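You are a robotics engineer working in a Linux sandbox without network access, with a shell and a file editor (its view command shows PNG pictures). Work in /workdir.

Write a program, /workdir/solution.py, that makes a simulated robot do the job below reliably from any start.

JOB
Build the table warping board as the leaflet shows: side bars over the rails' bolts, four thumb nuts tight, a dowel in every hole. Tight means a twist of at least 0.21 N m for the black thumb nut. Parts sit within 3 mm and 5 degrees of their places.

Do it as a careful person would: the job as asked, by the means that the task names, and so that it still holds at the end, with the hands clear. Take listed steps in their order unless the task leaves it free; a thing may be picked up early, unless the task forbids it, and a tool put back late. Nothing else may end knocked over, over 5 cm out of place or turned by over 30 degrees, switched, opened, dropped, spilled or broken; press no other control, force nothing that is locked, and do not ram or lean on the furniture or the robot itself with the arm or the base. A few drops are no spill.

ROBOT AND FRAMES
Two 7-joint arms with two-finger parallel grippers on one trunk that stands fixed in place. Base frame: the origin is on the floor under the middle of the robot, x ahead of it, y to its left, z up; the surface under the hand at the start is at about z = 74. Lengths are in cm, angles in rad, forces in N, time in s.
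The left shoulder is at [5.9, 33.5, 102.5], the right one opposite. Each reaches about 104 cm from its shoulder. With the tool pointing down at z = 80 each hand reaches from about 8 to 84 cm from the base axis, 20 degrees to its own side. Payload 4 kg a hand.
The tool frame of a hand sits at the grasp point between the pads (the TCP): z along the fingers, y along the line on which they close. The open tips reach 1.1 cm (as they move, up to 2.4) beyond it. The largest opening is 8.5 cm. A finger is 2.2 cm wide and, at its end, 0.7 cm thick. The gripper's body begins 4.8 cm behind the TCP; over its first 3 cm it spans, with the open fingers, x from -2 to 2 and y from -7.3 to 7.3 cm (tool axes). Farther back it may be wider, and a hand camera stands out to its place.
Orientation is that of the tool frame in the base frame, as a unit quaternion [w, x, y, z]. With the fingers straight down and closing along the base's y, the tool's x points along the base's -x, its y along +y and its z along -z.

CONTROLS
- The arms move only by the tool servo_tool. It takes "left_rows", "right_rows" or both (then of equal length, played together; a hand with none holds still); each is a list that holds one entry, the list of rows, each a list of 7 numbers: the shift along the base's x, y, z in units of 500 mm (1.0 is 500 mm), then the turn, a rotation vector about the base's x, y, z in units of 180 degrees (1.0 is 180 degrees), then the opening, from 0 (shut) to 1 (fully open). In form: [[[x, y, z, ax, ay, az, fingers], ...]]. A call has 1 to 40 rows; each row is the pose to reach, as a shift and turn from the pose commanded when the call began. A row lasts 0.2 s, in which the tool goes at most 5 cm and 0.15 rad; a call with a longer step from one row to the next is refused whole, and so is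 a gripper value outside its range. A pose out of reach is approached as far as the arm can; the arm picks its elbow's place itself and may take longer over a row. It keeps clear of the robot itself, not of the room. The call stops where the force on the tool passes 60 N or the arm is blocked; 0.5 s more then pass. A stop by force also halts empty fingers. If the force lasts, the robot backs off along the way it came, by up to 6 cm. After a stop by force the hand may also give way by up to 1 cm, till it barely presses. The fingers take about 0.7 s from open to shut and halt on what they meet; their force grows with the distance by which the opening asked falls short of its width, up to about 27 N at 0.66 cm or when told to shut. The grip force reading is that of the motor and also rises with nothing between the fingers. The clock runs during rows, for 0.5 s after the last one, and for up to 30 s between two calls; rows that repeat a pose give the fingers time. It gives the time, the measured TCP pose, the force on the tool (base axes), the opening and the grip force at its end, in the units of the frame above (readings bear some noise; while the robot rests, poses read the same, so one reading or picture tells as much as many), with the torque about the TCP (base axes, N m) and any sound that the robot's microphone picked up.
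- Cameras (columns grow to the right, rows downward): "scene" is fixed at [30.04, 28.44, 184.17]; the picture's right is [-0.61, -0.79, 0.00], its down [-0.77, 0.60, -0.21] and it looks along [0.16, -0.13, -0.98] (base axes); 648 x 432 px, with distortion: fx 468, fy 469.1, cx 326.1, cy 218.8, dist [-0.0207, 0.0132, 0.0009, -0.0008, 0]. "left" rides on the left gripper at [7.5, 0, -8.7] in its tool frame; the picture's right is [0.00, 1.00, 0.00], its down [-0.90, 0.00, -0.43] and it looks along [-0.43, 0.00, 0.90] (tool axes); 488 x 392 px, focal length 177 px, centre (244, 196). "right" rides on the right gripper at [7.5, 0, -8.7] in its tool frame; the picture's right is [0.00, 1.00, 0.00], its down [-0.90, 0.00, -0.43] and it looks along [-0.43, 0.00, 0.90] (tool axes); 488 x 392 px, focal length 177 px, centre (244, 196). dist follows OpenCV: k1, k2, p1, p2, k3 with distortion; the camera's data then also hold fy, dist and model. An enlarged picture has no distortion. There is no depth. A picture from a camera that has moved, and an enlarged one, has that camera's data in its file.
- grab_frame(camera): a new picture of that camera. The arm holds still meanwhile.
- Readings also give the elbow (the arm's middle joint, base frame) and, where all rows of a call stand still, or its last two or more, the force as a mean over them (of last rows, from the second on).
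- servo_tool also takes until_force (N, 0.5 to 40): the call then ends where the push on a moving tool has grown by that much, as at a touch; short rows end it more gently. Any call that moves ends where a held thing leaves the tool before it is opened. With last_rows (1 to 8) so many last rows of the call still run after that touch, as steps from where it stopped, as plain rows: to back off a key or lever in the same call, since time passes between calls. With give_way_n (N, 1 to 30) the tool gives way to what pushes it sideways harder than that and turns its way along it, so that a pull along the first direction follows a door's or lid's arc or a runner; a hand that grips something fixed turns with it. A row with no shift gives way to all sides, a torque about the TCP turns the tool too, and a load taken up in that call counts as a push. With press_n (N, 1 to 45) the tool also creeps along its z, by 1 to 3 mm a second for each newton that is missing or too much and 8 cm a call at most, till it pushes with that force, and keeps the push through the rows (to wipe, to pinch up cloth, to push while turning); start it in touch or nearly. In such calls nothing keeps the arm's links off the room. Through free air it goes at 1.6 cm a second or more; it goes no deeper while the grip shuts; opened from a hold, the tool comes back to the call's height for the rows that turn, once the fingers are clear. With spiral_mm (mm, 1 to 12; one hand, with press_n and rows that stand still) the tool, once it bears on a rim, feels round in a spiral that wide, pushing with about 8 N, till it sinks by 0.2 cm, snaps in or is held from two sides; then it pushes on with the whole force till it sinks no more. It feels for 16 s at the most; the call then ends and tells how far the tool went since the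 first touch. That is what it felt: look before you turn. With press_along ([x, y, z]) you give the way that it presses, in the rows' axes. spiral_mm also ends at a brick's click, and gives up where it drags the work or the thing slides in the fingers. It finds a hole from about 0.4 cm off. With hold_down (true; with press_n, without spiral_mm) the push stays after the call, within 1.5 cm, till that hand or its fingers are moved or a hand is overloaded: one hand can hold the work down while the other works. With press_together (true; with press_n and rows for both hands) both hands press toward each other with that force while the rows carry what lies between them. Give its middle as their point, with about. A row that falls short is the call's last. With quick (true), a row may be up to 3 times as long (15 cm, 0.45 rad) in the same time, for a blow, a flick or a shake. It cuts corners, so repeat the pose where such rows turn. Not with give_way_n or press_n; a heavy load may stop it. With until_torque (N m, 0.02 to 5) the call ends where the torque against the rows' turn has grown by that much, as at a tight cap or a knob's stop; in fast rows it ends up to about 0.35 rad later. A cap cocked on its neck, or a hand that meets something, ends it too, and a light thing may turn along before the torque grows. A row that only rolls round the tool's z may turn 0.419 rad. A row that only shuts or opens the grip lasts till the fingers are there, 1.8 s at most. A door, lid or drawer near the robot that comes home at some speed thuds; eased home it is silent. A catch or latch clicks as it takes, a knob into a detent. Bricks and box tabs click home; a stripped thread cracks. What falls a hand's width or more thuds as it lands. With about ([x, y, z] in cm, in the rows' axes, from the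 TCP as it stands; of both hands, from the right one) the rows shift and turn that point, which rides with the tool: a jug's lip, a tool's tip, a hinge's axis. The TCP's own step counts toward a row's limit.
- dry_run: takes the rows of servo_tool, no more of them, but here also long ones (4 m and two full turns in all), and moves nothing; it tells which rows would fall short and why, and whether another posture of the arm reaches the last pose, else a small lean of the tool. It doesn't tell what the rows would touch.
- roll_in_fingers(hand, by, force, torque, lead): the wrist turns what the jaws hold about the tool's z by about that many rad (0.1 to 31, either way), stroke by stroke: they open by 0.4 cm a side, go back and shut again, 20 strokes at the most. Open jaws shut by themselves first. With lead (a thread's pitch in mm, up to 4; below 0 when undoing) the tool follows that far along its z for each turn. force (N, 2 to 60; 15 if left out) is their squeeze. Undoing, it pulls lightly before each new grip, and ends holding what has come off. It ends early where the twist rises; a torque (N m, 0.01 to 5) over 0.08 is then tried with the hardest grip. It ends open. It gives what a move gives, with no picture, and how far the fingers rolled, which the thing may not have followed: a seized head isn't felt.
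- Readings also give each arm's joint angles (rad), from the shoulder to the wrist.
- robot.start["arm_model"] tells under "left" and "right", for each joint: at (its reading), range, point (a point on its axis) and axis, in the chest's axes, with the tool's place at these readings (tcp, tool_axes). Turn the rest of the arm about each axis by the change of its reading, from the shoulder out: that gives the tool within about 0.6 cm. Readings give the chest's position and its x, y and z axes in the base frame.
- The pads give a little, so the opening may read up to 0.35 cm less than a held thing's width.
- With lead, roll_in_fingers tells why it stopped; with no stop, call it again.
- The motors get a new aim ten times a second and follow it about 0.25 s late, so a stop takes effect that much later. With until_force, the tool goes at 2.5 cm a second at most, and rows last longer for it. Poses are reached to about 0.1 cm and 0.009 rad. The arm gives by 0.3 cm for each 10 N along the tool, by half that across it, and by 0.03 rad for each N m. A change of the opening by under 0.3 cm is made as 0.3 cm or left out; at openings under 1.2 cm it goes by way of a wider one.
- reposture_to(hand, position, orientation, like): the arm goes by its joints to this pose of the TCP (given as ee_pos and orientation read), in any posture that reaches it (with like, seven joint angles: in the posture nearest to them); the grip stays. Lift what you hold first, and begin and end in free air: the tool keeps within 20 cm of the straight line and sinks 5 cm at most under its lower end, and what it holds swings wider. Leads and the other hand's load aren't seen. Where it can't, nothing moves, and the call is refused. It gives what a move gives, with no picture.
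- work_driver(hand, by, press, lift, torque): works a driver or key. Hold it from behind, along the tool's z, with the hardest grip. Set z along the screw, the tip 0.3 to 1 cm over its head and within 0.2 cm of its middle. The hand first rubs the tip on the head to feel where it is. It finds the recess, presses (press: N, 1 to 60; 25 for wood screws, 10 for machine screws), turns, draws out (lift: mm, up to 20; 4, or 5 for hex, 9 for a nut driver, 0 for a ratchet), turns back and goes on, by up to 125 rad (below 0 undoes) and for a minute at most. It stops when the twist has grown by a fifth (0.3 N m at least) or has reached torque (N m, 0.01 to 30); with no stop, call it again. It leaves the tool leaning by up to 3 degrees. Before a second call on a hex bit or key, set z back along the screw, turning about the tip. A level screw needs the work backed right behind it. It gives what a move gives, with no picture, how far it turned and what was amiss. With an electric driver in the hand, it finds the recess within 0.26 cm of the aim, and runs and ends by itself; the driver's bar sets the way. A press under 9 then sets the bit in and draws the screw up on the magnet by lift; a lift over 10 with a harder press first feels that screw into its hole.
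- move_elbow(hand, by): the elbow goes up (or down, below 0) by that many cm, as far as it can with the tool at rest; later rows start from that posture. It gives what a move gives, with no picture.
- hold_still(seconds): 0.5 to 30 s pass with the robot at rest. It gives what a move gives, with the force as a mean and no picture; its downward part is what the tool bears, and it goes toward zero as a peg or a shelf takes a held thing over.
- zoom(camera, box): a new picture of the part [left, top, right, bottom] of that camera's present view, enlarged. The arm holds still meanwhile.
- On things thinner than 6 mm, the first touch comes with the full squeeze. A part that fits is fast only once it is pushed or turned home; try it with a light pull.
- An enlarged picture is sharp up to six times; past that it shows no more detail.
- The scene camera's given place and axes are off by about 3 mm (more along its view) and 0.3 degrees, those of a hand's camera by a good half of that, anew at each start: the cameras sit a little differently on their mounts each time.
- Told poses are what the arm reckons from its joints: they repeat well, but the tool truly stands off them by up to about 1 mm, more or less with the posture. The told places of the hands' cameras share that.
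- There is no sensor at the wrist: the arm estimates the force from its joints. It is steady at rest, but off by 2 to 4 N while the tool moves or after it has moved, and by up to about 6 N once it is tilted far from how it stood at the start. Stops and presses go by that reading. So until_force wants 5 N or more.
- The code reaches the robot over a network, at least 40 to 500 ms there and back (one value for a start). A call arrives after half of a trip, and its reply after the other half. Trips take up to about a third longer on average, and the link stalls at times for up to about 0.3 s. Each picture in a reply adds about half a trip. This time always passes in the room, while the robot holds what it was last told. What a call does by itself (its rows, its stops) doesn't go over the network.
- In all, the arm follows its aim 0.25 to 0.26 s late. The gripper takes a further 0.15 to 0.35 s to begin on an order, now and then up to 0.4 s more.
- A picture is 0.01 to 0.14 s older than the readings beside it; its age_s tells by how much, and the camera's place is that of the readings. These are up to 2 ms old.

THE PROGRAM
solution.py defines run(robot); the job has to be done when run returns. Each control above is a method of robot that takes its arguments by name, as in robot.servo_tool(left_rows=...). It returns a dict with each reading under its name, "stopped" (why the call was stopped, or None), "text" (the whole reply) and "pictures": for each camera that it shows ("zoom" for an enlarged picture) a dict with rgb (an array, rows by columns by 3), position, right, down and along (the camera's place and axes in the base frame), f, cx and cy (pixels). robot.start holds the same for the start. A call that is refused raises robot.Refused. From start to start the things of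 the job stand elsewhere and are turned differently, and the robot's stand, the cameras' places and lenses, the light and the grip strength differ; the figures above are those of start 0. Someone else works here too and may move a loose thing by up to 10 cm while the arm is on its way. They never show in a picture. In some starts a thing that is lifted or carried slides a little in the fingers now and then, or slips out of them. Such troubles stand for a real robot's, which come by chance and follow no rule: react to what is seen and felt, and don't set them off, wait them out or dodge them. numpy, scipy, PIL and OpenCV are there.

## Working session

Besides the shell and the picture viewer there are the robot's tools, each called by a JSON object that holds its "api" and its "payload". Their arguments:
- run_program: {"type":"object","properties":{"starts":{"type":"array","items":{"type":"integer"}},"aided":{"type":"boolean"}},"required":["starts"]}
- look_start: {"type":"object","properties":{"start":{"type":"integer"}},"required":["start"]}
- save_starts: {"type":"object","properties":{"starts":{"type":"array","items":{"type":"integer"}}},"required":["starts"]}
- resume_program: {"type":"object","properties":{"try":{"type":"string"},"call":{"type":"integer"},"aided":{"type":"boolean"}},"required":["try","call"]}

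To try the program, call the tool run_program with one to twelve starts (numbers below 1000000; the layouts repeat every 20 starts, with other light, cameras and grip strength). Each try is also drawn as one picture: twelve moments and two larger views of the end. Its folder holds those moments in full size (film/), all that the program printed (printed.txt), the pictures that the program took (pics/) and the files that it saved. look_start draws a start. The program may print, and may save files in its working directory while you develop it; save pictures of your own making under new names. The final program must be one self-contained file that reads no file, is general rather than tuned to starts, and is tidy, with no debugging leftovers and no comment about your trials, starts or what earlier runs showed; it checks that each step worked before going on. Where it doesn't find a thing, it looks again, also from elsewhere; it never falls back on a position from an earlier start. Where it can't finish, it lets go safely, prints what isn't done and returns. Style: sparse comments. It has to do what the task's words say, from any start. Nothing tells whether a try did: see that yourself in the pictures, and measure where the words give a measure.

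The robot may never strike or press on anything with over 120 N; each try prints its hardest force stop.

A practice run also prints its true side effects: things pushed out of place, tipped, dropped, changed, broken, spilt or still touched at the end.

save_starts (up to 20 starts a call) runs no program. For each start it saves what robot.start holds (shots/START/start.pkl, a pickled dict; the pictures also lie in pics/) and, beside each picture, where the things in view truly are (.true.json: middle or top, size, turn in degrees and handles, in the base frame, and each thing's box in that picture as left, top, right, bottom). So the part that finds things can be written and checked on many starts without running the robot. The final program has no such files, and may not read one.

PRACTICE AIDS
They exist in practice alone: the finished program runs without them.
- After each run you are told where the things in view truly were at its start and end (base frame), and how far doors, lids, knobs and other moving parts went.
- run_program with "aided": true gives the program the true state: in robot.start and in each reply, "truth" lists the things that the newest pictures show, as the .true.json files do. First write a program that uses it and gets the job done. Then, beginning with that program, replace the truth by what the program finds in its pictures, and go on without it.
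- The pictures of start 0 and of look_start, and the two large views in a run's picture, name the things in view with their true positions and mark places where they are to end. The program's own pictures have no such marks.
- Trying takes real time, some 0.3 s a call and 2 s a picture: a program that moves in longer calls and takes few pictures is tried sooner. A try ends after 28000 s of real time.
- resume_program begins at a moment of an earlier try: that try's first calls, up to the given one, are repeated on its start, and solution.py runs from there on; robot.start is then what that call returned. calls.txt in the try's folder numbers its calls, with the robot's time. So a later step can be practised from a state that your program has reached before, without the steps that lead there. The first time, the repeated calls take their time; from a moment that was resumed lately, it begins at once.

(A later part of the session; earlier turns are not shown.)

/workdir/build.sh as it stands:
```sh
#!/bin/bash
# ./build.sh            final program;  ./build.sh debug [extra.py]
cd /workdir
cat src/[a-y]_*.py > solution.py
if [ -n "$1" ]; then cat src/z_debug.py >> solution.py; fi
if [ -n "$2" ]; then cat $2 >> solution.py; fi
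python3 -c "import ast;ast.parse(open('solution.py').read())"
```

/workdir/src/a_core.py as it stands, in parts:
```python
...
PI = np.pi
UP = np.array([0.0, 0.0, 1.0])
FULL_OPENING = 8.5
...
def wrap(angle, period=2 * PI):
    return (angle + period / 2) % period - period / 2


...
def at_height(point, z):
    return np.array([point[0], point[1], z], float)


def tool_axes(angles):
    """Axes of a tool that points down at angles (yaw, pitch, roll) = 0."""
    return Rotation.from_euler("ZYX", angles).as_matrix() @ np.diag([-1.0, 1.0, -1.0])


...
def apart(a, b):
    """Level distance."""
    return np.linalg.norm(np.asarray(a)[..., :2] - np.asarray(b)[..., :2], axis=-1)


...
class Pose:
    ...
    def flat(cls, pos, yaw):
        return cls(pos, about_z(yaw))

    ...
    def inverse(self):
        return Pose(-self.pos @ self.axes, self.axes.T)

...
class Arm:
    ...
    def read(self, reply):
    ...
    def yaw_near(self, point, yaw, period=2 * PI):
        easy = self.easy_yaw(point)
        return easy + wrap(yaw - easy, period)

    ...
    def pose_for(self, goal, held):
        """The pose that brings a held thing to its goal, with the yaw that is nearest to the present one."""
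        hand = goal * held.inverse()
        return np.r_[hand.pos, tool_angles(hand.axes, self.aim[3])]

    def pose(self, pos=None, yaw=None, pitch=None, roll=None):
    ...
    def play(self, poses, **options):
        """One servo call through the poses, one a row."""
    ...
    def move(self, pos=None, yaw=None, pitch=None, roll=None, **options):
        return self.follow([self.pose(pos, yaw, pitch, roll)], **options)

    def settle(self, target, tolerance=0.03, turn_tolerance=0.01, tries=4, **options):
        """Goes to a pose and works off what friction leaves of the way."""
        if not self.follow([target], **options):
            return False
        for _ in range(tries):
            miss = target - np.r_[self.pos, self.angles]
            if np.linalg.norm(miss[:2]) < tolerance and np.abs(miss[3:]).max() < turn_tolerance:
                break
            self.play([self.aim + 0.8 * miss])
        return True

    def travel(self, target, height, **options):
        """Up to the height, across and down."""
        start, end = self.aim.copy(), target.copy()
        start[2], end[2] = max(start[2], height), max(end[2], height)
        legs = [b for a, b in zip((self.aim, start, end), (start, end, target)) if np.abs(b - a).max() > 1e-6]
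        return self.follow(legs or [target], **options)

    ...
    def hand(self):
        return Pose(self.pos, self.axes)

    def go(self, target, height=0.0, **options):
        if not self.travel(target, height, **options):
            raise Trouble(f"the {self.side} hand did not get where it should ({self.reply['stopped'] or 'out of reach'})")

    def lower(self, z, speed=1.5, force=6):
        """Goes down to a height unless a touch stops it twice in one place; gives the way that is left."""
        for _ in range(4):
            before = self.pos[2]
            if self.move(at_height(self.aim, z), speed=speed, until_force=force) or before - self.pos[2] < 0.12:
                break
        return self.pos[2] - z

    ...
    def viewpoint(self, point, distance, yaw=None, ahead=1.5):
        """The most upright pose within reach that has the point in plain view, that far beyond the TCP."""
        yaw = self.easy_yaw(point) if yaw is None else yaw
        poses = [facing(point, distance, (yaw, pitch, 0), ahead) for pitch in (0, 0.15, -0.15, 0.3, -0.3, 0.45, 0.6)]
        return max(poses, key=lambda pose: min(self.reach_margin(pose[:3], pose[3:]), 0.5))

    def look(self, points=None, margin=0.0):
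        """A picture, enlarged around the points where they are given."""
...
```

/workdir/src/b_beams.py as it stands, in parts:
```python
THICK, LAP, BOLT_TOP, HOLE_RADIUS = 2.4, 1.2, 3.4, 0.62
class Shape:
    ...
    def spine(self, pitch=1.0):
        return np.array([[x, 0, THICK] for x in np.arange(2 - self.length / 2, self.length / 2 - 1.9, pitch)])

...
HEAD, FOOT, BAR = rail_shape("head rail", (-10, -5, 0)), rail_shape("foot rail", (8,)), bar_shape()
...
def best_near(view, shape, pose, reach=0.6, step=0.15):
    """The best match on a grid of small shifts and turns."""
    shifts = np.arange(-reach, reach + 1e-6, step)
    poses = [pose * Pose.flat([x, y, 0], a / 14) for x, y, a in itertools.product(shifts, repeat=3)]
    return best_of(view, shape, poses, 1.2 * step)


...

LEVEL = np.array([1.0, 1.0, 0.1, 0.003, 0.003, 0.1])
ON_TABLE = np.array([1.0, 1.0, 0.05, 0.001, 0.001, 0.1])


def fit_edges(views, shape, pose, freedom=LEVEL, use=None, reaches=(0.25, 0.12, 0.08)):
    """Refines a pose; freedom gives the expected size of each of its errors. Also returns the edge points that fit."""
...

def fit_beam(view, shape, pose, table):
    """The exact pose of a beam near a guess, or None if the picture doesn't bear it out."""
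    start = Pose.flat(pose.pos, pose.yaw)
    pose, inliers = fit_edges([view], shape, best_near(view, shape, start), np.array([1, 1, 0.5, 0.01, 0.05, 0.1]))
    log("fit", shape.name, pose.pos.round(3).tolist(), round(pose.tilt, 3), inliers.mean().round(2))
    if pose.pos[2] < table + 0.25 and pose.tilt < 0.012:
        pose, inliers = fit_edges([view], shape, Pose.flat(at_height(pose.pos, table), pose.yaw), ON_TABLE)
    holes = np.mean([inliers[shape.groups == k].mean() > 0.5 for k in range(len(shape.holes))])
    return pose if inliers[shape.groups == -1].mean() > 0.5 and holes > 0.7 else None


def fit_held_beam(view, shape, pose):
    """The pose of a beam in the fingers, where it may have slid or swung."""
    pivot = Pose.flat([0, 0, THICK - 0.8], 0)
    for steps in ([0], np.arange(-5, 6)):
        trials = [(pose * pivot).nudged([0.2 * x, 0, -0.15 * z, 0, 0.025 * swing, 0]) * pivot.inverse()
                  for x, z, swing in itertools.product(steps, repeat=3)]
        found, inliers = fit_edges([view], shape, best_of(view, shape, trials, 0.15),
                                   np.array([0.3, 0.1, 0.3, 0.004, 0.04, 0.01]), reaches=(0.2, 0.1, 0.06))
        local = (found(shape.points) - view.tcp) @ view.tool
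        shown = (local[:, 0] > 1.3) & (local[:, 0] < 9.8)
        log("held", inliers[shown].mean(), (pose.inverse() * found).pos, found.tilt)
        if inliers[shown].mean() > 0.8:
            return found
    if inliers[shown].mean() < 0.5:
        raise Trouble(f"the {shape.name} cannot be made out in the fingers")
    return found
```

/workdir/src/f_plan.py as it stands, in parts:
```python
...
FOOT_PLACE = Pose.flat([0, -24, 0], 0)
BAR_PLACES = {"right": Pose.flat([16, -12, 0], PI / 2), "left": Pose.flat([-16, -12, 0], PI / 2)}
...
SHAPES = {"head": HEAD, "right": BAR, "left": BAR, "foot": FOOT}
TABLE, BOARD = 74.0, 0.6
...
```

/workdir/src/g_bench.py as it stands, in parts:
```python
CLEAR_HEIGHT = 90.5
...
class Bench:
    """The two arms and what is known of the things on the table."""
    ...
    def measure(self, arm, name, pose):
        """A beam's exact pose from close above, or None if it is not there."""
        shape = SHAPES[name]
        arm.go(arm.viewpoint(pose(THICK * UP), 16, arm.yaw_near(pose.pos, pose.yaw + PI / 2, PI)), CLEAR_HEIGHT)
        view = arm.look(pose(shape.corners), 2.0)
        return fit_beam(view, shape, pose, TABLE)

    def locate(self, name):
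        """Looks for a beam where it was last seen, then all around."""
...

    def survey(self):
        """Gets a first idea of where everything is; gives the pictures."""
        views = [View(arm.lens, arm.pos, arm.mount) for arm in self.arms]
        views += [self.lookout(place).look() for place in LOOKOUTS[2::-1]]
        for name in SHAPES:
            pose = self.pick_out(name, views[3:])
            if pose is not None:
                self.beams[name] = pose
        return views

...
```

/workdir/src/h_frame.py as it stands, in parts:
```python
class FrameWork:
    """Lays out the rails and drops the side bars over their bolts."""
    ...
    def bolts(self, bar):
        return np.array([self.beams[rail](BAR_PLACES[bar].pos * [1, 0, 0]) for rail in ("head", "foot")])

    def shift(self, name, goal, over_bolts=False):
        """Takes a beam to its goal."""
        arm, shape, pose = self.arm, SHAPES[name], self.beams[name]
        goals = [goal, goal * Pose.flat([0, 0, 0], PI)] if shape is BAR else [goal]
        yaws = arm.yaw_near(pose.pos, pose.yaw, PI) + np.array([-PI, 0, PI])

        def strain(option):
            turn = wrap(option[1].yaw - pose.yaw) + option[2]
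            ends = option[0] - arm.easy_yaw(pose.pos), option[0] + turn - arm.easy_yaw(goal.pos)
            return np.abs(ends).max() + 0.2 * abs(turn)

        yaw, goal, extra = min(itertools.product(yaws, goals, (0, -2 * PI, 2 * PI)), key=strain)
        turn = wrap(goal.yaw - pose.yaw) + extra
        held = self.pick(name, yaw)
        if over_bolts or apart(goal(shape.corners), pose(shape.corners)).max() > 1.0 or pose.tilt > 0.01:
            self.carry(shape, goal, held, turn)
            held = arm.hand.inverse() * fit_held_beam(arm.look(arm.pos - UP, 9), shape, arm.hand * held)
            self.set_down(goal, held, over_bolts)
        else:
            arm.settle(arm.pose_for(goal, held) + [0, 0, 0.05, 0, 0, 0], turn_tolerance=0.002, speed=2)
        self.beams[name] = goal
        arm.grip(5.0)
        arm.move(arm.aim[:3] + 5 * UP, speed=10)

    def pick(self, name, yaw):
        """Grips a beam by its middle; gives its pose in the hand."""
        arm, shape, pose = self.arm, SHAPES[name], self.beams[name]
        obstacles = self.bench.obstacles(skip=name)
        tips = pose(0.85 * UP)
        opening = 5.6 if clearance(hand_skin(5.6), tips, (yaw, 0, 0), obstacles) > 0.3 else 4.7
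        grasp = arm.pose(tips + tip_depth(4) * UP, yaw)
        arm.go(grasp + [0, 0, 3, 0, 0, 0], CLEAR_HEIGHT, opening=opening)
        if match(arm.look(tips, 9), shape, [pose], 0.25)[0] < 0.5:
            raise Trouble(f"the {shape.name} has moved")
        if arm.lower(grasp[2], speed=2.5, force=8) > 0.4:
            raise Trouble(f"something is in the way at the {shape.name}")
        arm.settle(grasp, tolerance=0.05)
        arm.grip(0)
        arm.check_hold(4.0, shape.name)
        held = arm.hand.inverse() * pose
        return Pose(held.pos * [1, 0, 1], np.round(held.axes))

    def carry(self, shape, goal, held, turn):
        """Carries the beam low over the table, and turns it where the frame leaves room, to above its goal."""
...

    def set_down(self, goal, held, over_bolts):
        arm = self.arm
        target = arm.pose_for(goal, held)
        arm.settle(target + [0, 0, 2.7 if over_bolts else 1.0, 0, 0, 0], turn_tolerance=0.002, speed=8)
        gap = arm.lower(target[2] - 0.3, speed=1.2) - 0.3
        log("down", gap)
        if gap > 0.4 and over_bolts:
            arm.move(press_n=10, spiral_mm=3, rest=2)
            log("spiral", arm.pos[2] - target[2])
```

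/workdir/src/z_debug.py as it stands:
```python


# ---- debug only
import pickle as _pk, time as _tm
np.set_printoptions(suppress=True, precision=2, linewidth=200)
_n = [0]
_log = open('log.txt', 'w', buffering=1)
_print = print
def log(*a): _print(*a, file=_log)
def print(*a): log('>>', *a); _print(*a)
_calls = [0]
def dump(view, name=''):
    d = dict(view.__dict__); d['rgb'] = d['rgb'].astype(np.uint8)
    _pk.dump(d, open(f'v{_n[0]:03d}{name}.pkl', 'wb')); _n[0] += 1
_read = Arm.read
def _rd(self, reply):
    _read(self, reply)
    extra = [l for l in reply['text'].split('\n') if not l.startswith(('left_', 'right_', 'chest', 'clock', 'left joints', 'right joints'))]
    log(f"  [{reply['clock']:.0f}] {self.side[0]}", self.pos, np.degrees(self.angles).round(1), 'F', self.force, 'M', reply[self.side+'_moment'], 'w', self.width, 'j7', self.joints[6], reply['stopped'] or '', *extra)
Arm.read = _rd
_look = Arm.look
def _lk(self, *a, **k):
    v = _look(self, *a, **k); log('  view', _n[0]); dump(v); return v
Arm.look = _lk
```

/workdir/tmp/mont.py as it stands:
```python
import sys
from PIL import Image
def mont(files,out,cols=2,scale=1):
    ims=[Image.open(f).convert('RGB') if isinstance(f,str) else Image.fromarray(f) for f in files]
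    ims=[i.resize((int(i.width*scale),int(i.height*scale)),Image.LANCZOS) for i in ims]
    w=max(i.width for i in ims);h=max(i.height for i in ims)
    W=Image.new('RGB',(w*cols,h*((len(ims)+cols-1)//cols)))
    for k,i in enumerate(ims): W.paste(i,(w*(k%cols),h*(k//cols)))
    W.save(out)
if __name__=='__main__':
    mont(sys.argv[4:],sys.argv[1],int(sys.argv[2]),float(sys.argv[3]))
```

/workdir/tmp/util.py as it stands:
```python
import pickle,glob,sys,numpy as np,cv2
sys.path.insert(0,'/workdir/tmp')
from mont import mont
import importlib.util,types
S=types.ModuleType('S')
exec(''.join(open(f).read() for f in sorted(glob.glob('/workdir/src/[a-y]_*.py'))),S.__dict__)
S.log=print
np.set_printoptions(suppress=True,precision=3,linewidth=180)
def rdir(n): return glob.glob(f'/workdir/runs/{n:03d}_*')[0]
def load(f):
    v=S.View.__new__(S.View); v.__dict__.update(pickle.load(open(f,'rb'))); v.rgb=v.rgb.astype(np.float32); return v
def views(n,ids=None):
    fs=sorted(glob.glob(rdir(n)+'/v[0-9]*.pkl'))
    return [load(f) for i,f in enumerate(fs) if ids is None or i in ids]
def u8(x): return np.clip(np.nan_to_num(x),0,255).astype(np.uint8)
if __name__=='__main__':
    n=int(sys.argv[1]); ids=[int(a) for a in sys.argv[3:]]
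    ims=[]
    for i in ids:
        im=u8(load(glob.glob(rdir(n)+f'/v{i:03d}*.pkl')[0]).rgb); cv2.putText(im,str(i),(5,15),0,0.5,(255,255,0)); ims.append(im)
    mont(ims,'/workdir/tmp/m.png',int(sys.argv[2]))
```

```bash
cd /workdir && cat > tmp/t8.py <<'E'


def run(robot):
    L = Arm(robot, 'left')
    L.go(L.pose([40, 20, 84], 1.5), 95)
    def raw(ds):
        rows = [[*(np.array(d[:3]) / 50), *(np.radians(d[3:]) / PI), 1.0] for d in ds]
        L.read(robot.servo_tool(left_rows=[rows]))
        return np.r_[L.pos, np.degrees(L.angles)]
    cmd = np.r_[40, 20, 84, np.degrees(1.5), 0, 0]
    rng = np.random.default_rng(0)
    for name, back, n in (('fast', [0.3, 0.3, 0.3, 0, 0, 2], 1), ('slow', [0.3, 0.3, 0.3, 0, 0, 2], 5), ('up', [0, 0, 1.0, 0, 0, 0], 1), ('big', [1, 1, 1, 0, 0, 6], 1)):
        out = []
        for k in range(10):
            d = np.r_[rng.uniform(-0.04, 0.04, 2), 0, 0, 0, rng.uniform(-0.2, 0.2)]
            back = np.array(back)
            r = raw([d + back, d + back] + [d + back * (1 - (j + 1) / n) for j in range(n)])
            cmd[:3] += d[:3]; cmd[3] += d[5]
            out.append(r - cmd)
        log(name); log(np.array(out).T.round(2))
E
./build.sh d tmp/t8.py; grep '^  \[' runs/020*/log.txt | sed -n 3,20p | awk '{print $(NF)}' | tr '\n' ' '
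```

```text
1.178 1.178 1.173 1.171 1.171 1.173 1.171 1.164 1.166 1.164 1.173 1.171 1.171 1.171 1.171 1.178 1.178 1.178 
```

{"api": "run_program", "payload": {"starts": [5], "aided": true}}

```text
start 5: the program ran to its end; ended at 62 s after 41 calls; force stops 0; side effects: none; picture: runs/021_start5/film.png
truly, at the start (base frame, cm): head rail middle [50.3, 19.8, 75.7], turned -83.0 degrees; foot rail middle [42.4, 48.9, 76.3], turned -4.0 degrees; side bar middle [42.9, 55.9, 75.8], turned -94.0 degrees; side bar middle [43.3, 62.9, 75.8], turned -94.0 degrees; birch dowel middle [39.5, -5.7, 80.3], turned -90.0 degrees; birch dowel middle [39.5, -10.2, 80.3], turned -90.0 degrees; birch dowel middle [39.5, -14.7, 80.3], turned -90.0 degrees; birch dowel middle [39.5, -19.2, 80.3], turned -90.0 degrees; birch dowel middle [44.0, -5.7, 80.3], turned -90.0 degrees; birch dowel middle [44.0, -10.2, 80.3], turned -90.0 degrees; birch dowel middle [44.0, -14.7, 80.3], turned -90.0 degrees; birch dowel middle [44.0, -19.2, 80.3], turned -90.0 degrees; birch dowel middle [48.5, -5.7, 80.3], turned -90.0 degrees; birch dowel middle [48.5, -10.2, 80.3], turned -90.0 degrees; birch dowel middle [48.5, -14.7, 80.3], turned -90.0 degrees; birch dowel middle [48.5, -19.2, 80.3], turned -90.0 degrees
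truly, at the end (base frame, cm): head rail middle [50.3, 19.8, 75.7], turned -83.0 degrees; foot rail middle [42.4, 48.9, 76.3], turned -4.0 degrees; side bar middle [42.9, 55.9, 75.8], turned -94.0 degrees; side bar middle [43.3, 62.9, 75.8], turned -94.0 degrees; birch dowel middle [39.5, -5.7, 80.3], turned -90.0 degrees; birch dowel middle [39.5, -10.2, 80.3], turned -90.0 degrees; birch dowel middle [39.5, -14.7, 80.3], turned -90.0 degrees; birch dowel middle [39.5, -19.2, 80.3], turned -90.0 degrees; birch dowel middle [44.0, -5.7, 80.3], turned -90.0 degrees; birch dowel middle [44.0, -10.2, 80.3], turned -90.0 degrees; birch dowel middle [44.0, -14.7, 80.3], turned -90.0 degrees; birch dowel middle [44.0, -19.2, 80.3], turned -90.0 degrees; birch dowel middle [48.5, -5.7, 80.3], turned -90.0 degrees; birch dowel middle [48.5, -10.2, 80.3], turned -90.0 degrees; birch dowel middle [48.5, -14.7, 80.3], turned -90.0 degrees; birch dowel middle [48.5, -19.2, 80.3], turned -90.0 degrees
```

```bash
cd /workdir && grep -v '^  \[' runs/021*/log.txt
```

```text
fast
[[ 0.05 -0.02  0.04 -0.03  0.01  0.03  0.01  0.05  0.04 -0.02]
 [-0.    0.02 -0.01  0.02  0.02 -0.04 -0.05 -0.02  0.01 -0.01]
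 [-0.03 -0.04  0.02 -0.04  0.03 -0.03  0.   -0.01 -0.05 -0.01]
 [ 0.11  0.19  0.08  0.12  0.19  0.01 -0.12 -0.02 -0.13 -0.28]
 [ 0.16  0.16 -0.24 -0.16 -0.16 -0.16 -0.16 -0.16 -0.16 -0.16]
 [-0.01 -0.01  0.09  0.01  0.01  0.01  0.01  0.01  0.01  0.01]]
slow
[[ 0.06  0.06 -0.01  0.05 -0.01 -0.01 -0.02  0.01  0.05 -0.01]
 [-0.04 -0.02  0.05 -0.04  0.02  0.02  0.   -0.02 -0.01 -0.04]
 [-0.06 -0.06  0.   -0.01 -0.05 -0.02 -0.02  0.02 -0.05 -0.07]
 [ 0.03  0.11  0.09 -0.16  0.21 -0.    0.05 -0.26  0.    0.18]
 [ 0.   -0.01 -0.08 -0.01  0.    0.    0.    0.    0.08  0.08]
 [ 0.   -0.16 -0.08 -0.16  0.    0.    0.    0.   -0.08 -0.08]]
up
[[ 0.02  0.05  0.03  0.05  0.02  0.03  0.03  0.06  0.05  0.02]
 [-0.01  0.    0.02  0.01  0.    0.04  0.   -0.01  0.03  0.02]
 [-0.05 -0.03 -0.03  0.01 -0.03  0.01  0.04 -0.06 -0.02 -0.03]
 [-0.06 -0.13 -0.08 -0.25 -0.25 -0.04 -0.14 -0.26 -0.34  0.05]
 [ 0.08  0.08  0.08  0.08  0.08  0.08  0.08  0.08  0.08  0.  ]
 [-0.08 -0.08 -0.08 -0.08 -0.08 -0.08 -0.08 -0.08 -0.08  0.  ]]
big
[[ 0.01  0.02  0.04  0.05  0.01  0.06  0.06  0.   -0.03 -0.03]
 [ 0.01 -0.01  0.04  0.06  0.03  0.    0.01  0.04  0.05  0.09]
 [-0.01 -0.01  0.    0.02 -0.03 -0.03 -0.03  0.01  0.   -0.02]
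 [ 0.   -0.02 -0.09  0.02  0.11  0.1   0.05  0.   -0.17  0.  ]
 [ 0.07  0.    0.08  0.08 -0.07  0.16  0.08 -0.25 -0.08  0.  ]
 [-0.25  0.   -0.08  0.08  0.25 -0.01 -0.08 -0.07  0.08  0.  ]]
```

```bash
cd /workdir && python3 - <<'E'
p='src/a_core.py'; s=open(p).read()
old=s[s.index("    def settle("):s.index("    def travel(")]
s=s.replace(old,'''    def settle(self, target, points=((0, 0, 0),), tolerance=0.04, **options):
        """Comes at a pose afresh until friction leaves these points of the tool's frame close to their places."""
        self.go(target, **options)
        wanted = Pose(target[:3], tool_axes(target[3:]))(points)
        for count in range(8):
            if apart(self.hand(points), wanted).max() < tolerance * (1 + count / 6):
                break
            aim = self.aim + 0.3 * (target - np.r_[self.pos, self.angles])
            self.play([aim + [0.2, 0.2, 0.4, 0.03, 0, 0]] * 2 + [aim])
        log("settled", count, apart(self.hand(points), wanted).max().round(3))

''')
open(p,'w').write(s)

p='src/b_beams.py'; s=open(p).read()
old=s[s.index("def fit_beam("):s.index("def fit_held_beam(")]
s=s.replace(old,'''def borne_out(shape, inliers):
    holes = np.mean([inliers[shape.groups == k].mean() > 0.5 for k in range(len(shape.holes))])
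    return inliers[shape.groups == -1].mean() > 0.45 and holes > 0.7


def fit_beam(view, shape, guess):
    """The exact pose of a beam near a guess, or None if the picture doesn't bear it out."""
    guess = best_near(view, shape, Pose.flat(guess.pos, guess.yaw))
    pose, inliers = fit_edges([view], shape, guess, np.array([1, 1, 0.5, 0.001, 0.05, 0.1]))
    return pose if borne_out(shape, inliers) else None


''')
s=s.replace("ON_TABLE = np.array([1.0, 1.0, 0.05, 0.001, 0.001, 0.1])\n","")
s=s.replace("LEVEL = np.array([1.0, 1.0, 0.1, 0.003, 0.003, 0.1])","LEVEL = np.array([1.0, 1.0, 0.1, 0.0003, 0.0003, 0.1])")
open(p,'w').write(s)

p='src/g_bench.py'; s=open(p).read()
s=s.replace("return fit_beam(view, shape, pose, TABLE)","return fit_beam(view, shape, pose)")
s=s.replace('''    def survey(self):''','''    def measure_frame(self, arm, names):
        """Measures beams of the frame against each other in one picture; tells whether all were in their places."""
        head = self.beams["head"]
        yaw = arm.yaw_near(head.pos, head.yaw + PI / 2, PI)
        arm.go(arm.viewpoint(head([0, -12, THICK]), 27, yaw, 3.5), CLEAR_HEIGHT, opening=FULL_OPENING)
        view = arm.look(np.vstack([head(HEAD.corners), (head * FOOT_PLACE)(FOOT.corners)]), 1.5)
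        poses = {name: fit_beam(view, SHAPES[name], self.beams[name]) for name in names}
        if any(pose is None or pose.tilt > 0.015 or pose.pos[2] > TABLE + 0.5 for pose in poses.values()):
            return False
        level = np.mean([pose.pos[2] for pose in poses.values()])
        for name, pose in poses.items():
            self.beams[name] = fit_edges([view], SHAPES[name], Pose.flat(at_height(pose.pos, level), pose.yaw),
                                         LEVEL * [1, 1, 0.01, 1, 1, 1], reaches=(0.15, 0.1))[0]
        head = self.beams["head"]
        log("frame", head.pos.round(3).tolist(), np.degrees(head.yaw).round(2), *[(name, (head.inverse() * self.beams[name]).pos[:2].round(3).tolist(), float(np.degrees(wrap(self.beams[name].yaw - head.yaw, PI / 2)).round(2)), float(poses[name].pos[2].round(2))) for name in names[1:]])
        return True

    def survey(self):''')
open(p,'w').write(s)

p='src/h_frame.py'; s=open(p).read()
s=s.replace('''        arm.settle(grasp, tolerance=0.05)
''','')
old=s[s.index("        if over_bolts or apart(goal(shape.corners)"):s.index("        self.beams[name] = goal")]
s=s.replace(old,'''        if name == "foot" and self.homes:
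            arm.go(arm.pose_for(goal, held), speed=2)
        else:
            self.carry(shape, goal, held, turn)
            held = arm.hand.inverse() * fit_held_beam(arm.look(arm.pos - UP, 9), shape, arm.hand * held)
            self.set_down(shape, goal, held, over_bolts)
''')
old=s[s.index("    def set_down("):]
s=s.replace(old,'''    def set_down(self, shape, goal, held, over_bolts):
        arm = self.arm
        target = arm.pose_for(goal, held)
        hover = 0.4 + (BOLT_TOP - LAP) * over_bolts
        arm.settle(target + [0, 0, hover, 0, 0, 0], held(shape.spine()[[0, -1]]), 0.05, speed=6)
        gap = arm.lower(target[2] - 0.3, speed=1.2) - 0.3
        log("down", gap)
        if gap > 0.4 and over_bolts:
            arm.move(press_n=10, spiral_mm=3, rest=2)
            log("spiral", arm.pos[2] - target[2])
''')
open(p,'w').write(s)
E
tail -3 runs/019_start5/calls.txt | cut -c1-200; tail -1 runs/019_start5/log.txt
cat > tmp/t8.py <<'E'


def run(robot):
    b = Bench(robot); L = b.left
    L.mount = np.array([0.04037310084974486, -0.03250372146300604, 0.06558112162695724, 0.0006785937760352541, 0.0030691849987814395, 0.0006452129937343753]); L.calibrated = True
    b.beams.update(head=Pose.flat([53.55, 20.9, 74.1], np.radians(-93.6)), foot=Pose.flat([29.47, 22.35, 74.1], np.radians(-93.6)), right=Pose.flat([43.3, 62.8, 74.7], np.radians(176.3)))
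    f = FrameWork(b); f.site = b.beams['head']
    b.measure_frame(L, ['head', 'foot'])
    b.locate('right')
    goal = None
    for off in ([0, 0, 0], [0.15, 0, 0], [-0.15, 0, 0], [0, 0.15, 0], [0, -0.15, 0], [0, 0.3, 0], [0.3, 0, 0], [0, 0.15, 0.012]):
        first, second = f.bolts('right')
        goal = Pose.flat((first + second) / 2, np.arctan2(*(first - second)[1::-1])) * Pose.flat([off[0], off[1], 0], off[2])
        log('OFF', off)
        f.shift('right', goal, True)
        log(b.measure_frame(L, ['head', 'foot', 'right']))
E
./build.sh d tmp/t8.py
```

```text
351 508.8 s servo_tool
352 510.8 s servo_tool
353 512.5 s servo_tool
STATE [0.04037310084974486, -0.03250372146300604, 0.06558112162695724, 0.0006785937760352541, 0.0030691849987814395, 0.0006452129937343753] {'head': ([53.551470967792596, 20.900908693229063, 74.13126471065273], np.float64(-1.6338552504707093)), 'right': ([43.30757576695725, 62.77380371811356, 74.74793087862578], np.float64(3.077298543833237)), 'left': ([42.69589699122283, 55.82732068996087, 74.74265694911274], np.float64(3.076548474891611)), 'foot': ([29.59917502772408, 22.41332925162436, 74.14142610427955], np.float64(-1.6338552504707093))}
```

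{"api": "resume_program", "payload": {"try": "019_start5", "call": 353, "aided": true}}

```text
start 5: the program crashed; ended at 662 s after 89 calls; force stops 0; side effects: none; picture: runs/022_start5/film.png
truly, at the start (base frame, cm): head rail middle [50.3, 19.8, 75.7], turned -83.0 degrees; foot rail middle [42.4, 48.9, 76.3], turned -4.0 degrees; side bar middle [42.9, 55.9, 75.8], turned -94.0 degrees; side bar middle [43.3, 62.9, 75.8], turned -94.0 degrees; birch dowel middle [39.5, -5.7, 80.3], turned -90.0 degrees; birch dowel middle [39.5, -10.2, 80.3], turned -90.0 degrees; birch dowel middle [39.5, -14.7, 80.3], turned -90.0 degrees; birch dowel middle [39.5, -19.2, 80.3], turned -90.0 degrees; birch dowel middle [44.0, -5.7, 80.3], turned -90.0 degrees; birch dowel middle [44.0, -10.2, 80.3], turned -90.0 degrees; birch dowel middle [44.0, -14.7, 80.3], turned -90.0 degrees; birch dowel middle [44.0, -19.2, 80.3], turned -90.0 degrees; birch dowel middle [48.5, -5.7, 80.3], turned -90.0 degrees; birch dowel middle [48.5, -10.2, 80.3], turned -90.0 degrees; birch dowel middle [48.5, -14.7, 80.3], turned -90.0 degrees; birch dowel middle [48.5, -19.2, 80.3], turned -90.0 degrees
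truly, at the end (base frame, cm): head rail middle [53.5, 21.1, 75.7], turned -94.0 degrees; foot rail middle [29.6, 22.7, 75.7], turned -94.0 degrees; side bar middle [42.9, 55.9, 75.8], turned -94.0 degrees; side bar middle [40.4, 5.9, 75.2], turned -94.0 degrees; birch dowel middle [39.5, -5.7, 80.3], turned -90.0 degrees; birch dowel middle [39.5, -10.2, 80.3], turned -90.0 degrees; birch dowel middle [39.5, -14.7, 80.3], turned -90.0 degrees; birch dowel middle [39.5, -19.2, 80.3], turned -90.0 degrees; birch dowel middle [44.0, -5.7, 80.3], turned -90.0 degrees; birch dowel middle [44.0, -10.2, 80.3], turned -90.0 degrees; birch dowel middle [44.0, -14.7, 80.3], turned -90.0 degrees; birch dowel middle [44.0, -19.2, 80.3], turned -90.0 degrees; birch dowel middle [48.5, -5.7, 80.3], turned -90.0 degrees; birch dowel middle [48.5, -10.2, 80.3], turned -90.0 degrees; birch dowel middle [48.5, -14.7, 80.3], turned -90.0 degrees; birch dowel middle [48.5, -19.2, 80.3], turned -90.0 degrees
Traceback (most recent call last):
  File "solution.py", line 1206, in run
    f.shift('right', goal, True)
    ~~~~~~~^^^^^^^^^^^^^^^^^^^^^
  File "solution.py", line 1113, in shift
    held = self.pick(name, yaw)
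  File "solution.py", line 1133, in pick
    raise Trouble(f"the {shape.name} has moved")
<run_path>.Trouble: the side bar has moved
```

```bash
cd /workdir && ./lg 022
```

```text
frame [53.497, 20.934, 74.142] -93.52 ('foot', [-0.03, -23.972], -0.21, 74.11)
located right [43.351, 62.977, 74.691] 176.23 0.004
OFF [0, 0, 0]
held 0.9605263157894737 [ 0.04 -0.06 -0.  ] 0.008155970896382108
settled 0 0.047
down -0.05297403447697774
False
OFF [0.15, 0, 0]
held 0.9736842105263158 [-0.09 -0.05 -0.04] 0.0033610211024881773
settled 2 0.044
down 0.5818519365935628
spiral -0.07814806340644509
False
OFF [-0.15, 0, 0]
held 0.9452054794520548 [ 0.31 -0.05 -0.05] 0.0044650450080620215
settled 2 0.065
down 1.064290943762242
spiral -0.12570905623775275
False
OFF [0, 0.15, 0]
held 0.9487179487179487 [ 0.1  -0.06 -0.05] 0.005598223316271735
settled 1 0.027
down 2.1417401885332312
spiral 1.0017401885332333
False
OFF [0, -0.15, 0]
held 0.9466666666666667 [ 0.27 -0.05 -0.05] 0.003230024800105312
settled 0 0.043
down 2.1454689517100833
spiral 0.9754689517100985
False
OFF [0, 0.3, 0]
```

```bash
cd /workdir && grep -n "view\|False\|OFF" runs/022*/log.txt | tr '\n' ' ' | cut -c1-900; python3 tmp/util.py 22 3 0 4 7 10 13 16; grep -A8 "^down 2.141" runs/022*/log.txt | cut -c1-420
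```

```text
4:  view 0 7:  view 1 9:OFF [0, 0, 0] 11:  view 2 17:  view 3 28:  view 4 29:False 30:OFF [0.15, 0, 0] 32:  view 5 37:  view 6 51:  view 7 52:False 53:OFF [-0.15, 0, 0] 55:  view 8 60:  view 9 74:  view 10 75:False 76:OFF [0, 0.15, 0] 78:  view 11 83:  view 12 96:  view 13 97:False 98:OFF [0, -0.15, 0] 100:  view 14 105:  view 15 117:  view 16 118:False 119:OFF [0, 0.3, 0] 121:  view 17 
down 2.1417401885332312
  [628] l [40.41  5.83 78.28] [176.4  -0.4  -0.2] F [-1.2  2.4 -2.4] M [-0.23, -0.31, 0.05] w 4.0 j7 -0.3 stopped in row 3 (left hand): it sank and bears again, or is held from two sides; the commanded pose is now the measured one the left tool went since the first touch: [-0.36, 0.04, -1.11] stopped in row 3 (left hand): it sank and bears again, or is held from two sides; the commanded pose is now the measured one
spiral 1.0017401885332333
  [629] l [40.46  5.8  78.44] [176.4  -0.4  -0.2] F [-1.2  2.6 -1.1] M [-0.24, -0.25, -0.02] w 5.01 j7 -0.302 
  [630] l [40.43  5.8  83.41] [176.4  -0.3  -0.1] F [-1.2  1.1 -0.7] M [-0.25, -0.16, -0.11] w 5.01 j7 -0.344 
  [632] l [ 38.09  21.9  103.62] [176.4   0.1   0.3] F [ 0.3  0.1 -0.4] M [-0.02, -0.06, -0.12] w 8.52 j7 -0.204 
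  view 13
False
OFF [0, -0.15, 0]
```

View /workdir/tmp/m.png

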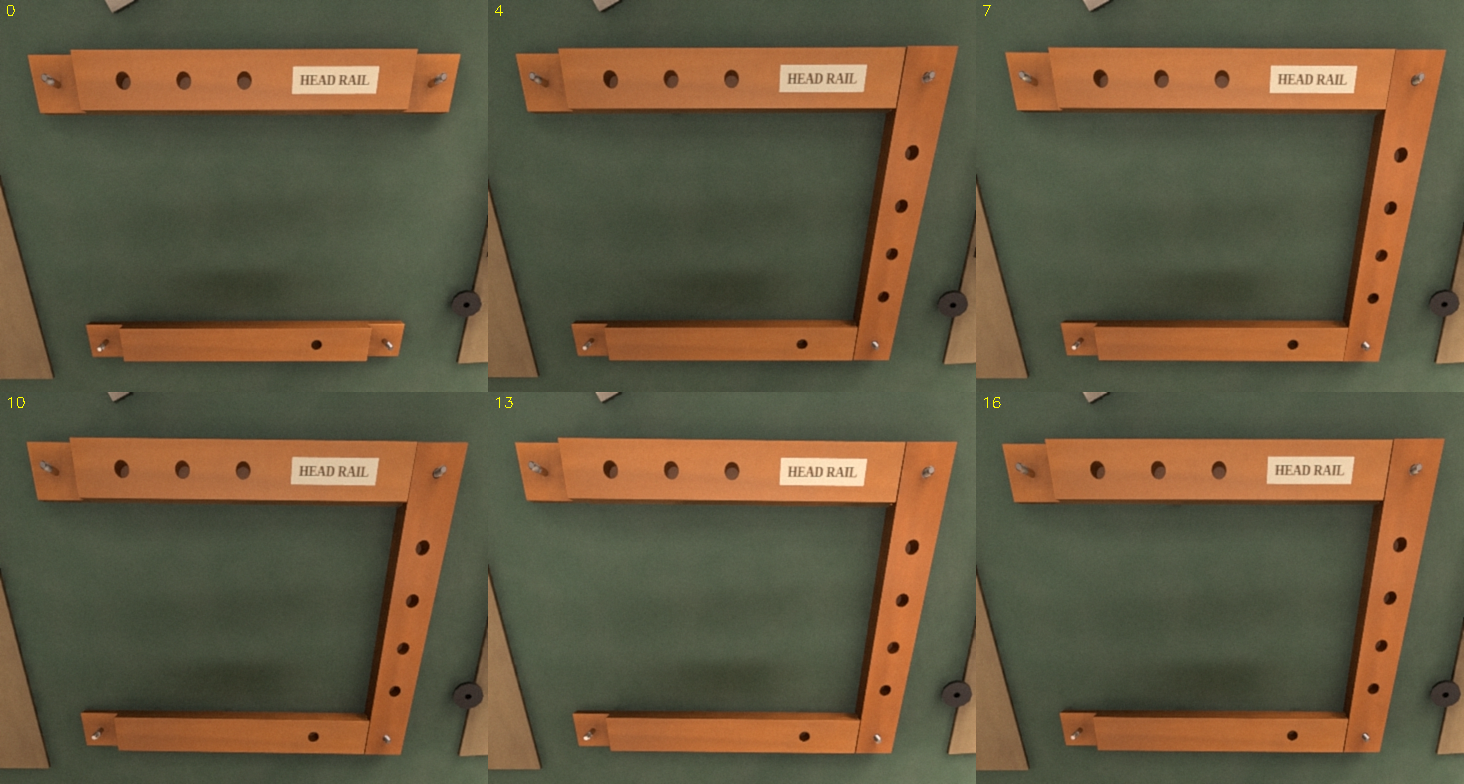

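```bash
cd /workdir/tmp && cat > a9.py <<'E'
from util import *
vs=views(22)
H=S.Pose.flat([53.497,20.934,74.142],np.radians(-93.52))
for i in (0,4,7,16):
  v=vs[i]
  for n,sh,p in (('head',S.HEAD,H),('foot',S.FOOT,H*S.FOOT_PLACE),('bar',S.BAR,H*S.BAR_PLACES['right']))[:2+(i>0)]:
    g=S.best_near(v,sh,p)
    for fr in ([1,1,.5,.001,.05,.1],[1,1,.1,.0003,.0003,.1]):
      q,inl=S.fit_edges([v],sh,g,np.array(fr))
      print(i,n,(p.inverse()*g).pos,(p.inverse()*q).pos,round(q.tilt,4),[round(inl[sh.groups==k].mean(),2) for k in np.unique(sh.groups)])
E
python3 a9.py | sed 's/np.float64//g'
```

```text
0 head [0. 0. 0.] [-0.005 -0.006  0.031] 0.0023 [(1.0), (0.88), (1.0), (1.0), (1.0)]
0 head [0. 0. 0.] [ 0.003 -0.007  0.034] 0.0001 [(1.0), (0.88), (1.0), (1.0), (1.0)]
0 foot [-0.15  0.15  0.  ] [-0.067  0.014 -0.03 ] 0.0066 [(1.0), (0.98), (1.0)]
0 foot [-0.15  0.15  0.  ] [-0.024  0.012 -0.034] 0.0001 [(1.0), (0.95), (1.0)]
4 head [0. 0. 0.] [ 0.099 -0.04   0.248] 0.0125 [(0.5), (0.82), (1.0), (1.0), (1.0)]
4 head [0. 0. 0.] [0.061 0.012 0.007] 0.0001 [(0.5), (0.82), (1.0), (1.0), (1.0)]
4 foot [-0.15  0.    0.  ] [-0.028  0.117  0.171] 0.0193 [(0.5), (0.88), (1.0)]
4 foot [-0.15  0.    0.  ] [ 0.014  0.024 -0.036] 0.0001 [(0.5), (0.88), (1.0)]
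4 bar [ 0.   -0.15  0.  ] [ 0.115 -0.031  0.137] 0.0023 [(0.68), (1.0), (0.9), (1.0), (1.0), (1.0), (1.0)]
4 bar [ 0.   -0.15  0.  ] [ 0.118 -0.038  0.122] 0.0 [(0.68), (1.0), (0.9), (1.0), (1.0), (1.0), (1.0)]
7 head [ 0.15 -0.15  0.  ] [ 0.072 -0.175  0.19 ] 0.01 [(0.5), (0.82), (1.0), (1.0), (1.0)]
7 head [ 0.15 -0.15  0.  ] [ 0.042 -0.134 -0.001] 0.0001 [(0.5), (0.82), (1.0), (1.0), (1.0)]
7 foot [0. 0. 0.] [-0.159  0.156  0.516] 0.0401 [(1.0), (0.88), (1.0)]
7 foot [0. 0. 0.] [-0.098 -0.073  0.009] 0.0001 [(0.5), (0.88), (1.0)]
7 bar [-0.3  0.   0. ] [-0.234  0.107  0.048] 0.002 [(0.75), (1.0), (0.86), (1.0), (1.0), (1.0), (1.0)]
7 bar [-0.3  0.   0. ] [-0.232  0.103  0.038] 0.0 [(0.75), (1.0), (0.86), (1.0), (1.0), (1.0), (1.0)]
16 head [-0.15  0.    0.  ] [-0.173 -0.119  0.236] 0.0105 [(0.5), (0.82), (1.0), (1.0), (1.0)]
16 head [-0.15  0.    0.  ] [-0.206 -0.075  0.03 ] 0.0001 [(0.5), (0.82), (1.0), (1.0), (1.0)]
16 foot [-0.15  0.15  0.  ] [-0.27   0.211  0.273] 0.0242 [(0.5), (0.88), (1.0)]
16 foot [-0.15  0.15  0.  ] [-0.224  0.088 -0.003] 0.0001 [(0.5), (0.88), (1.0)]
16 bar [-0.15  0.15  0.  ] [-0.096  0.218  0.085] 0.0021 [(0.68), (1.0), (0.93), (1.0), (1.0), (1.0), (1.0)]
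16 bar [-0.15  0.15  0.  ] [-0.093  0.213  0.072] 0.0 [(0.68), (1.0), (0.93), (1.0), (1.0), (1.0), (1.0)]
```

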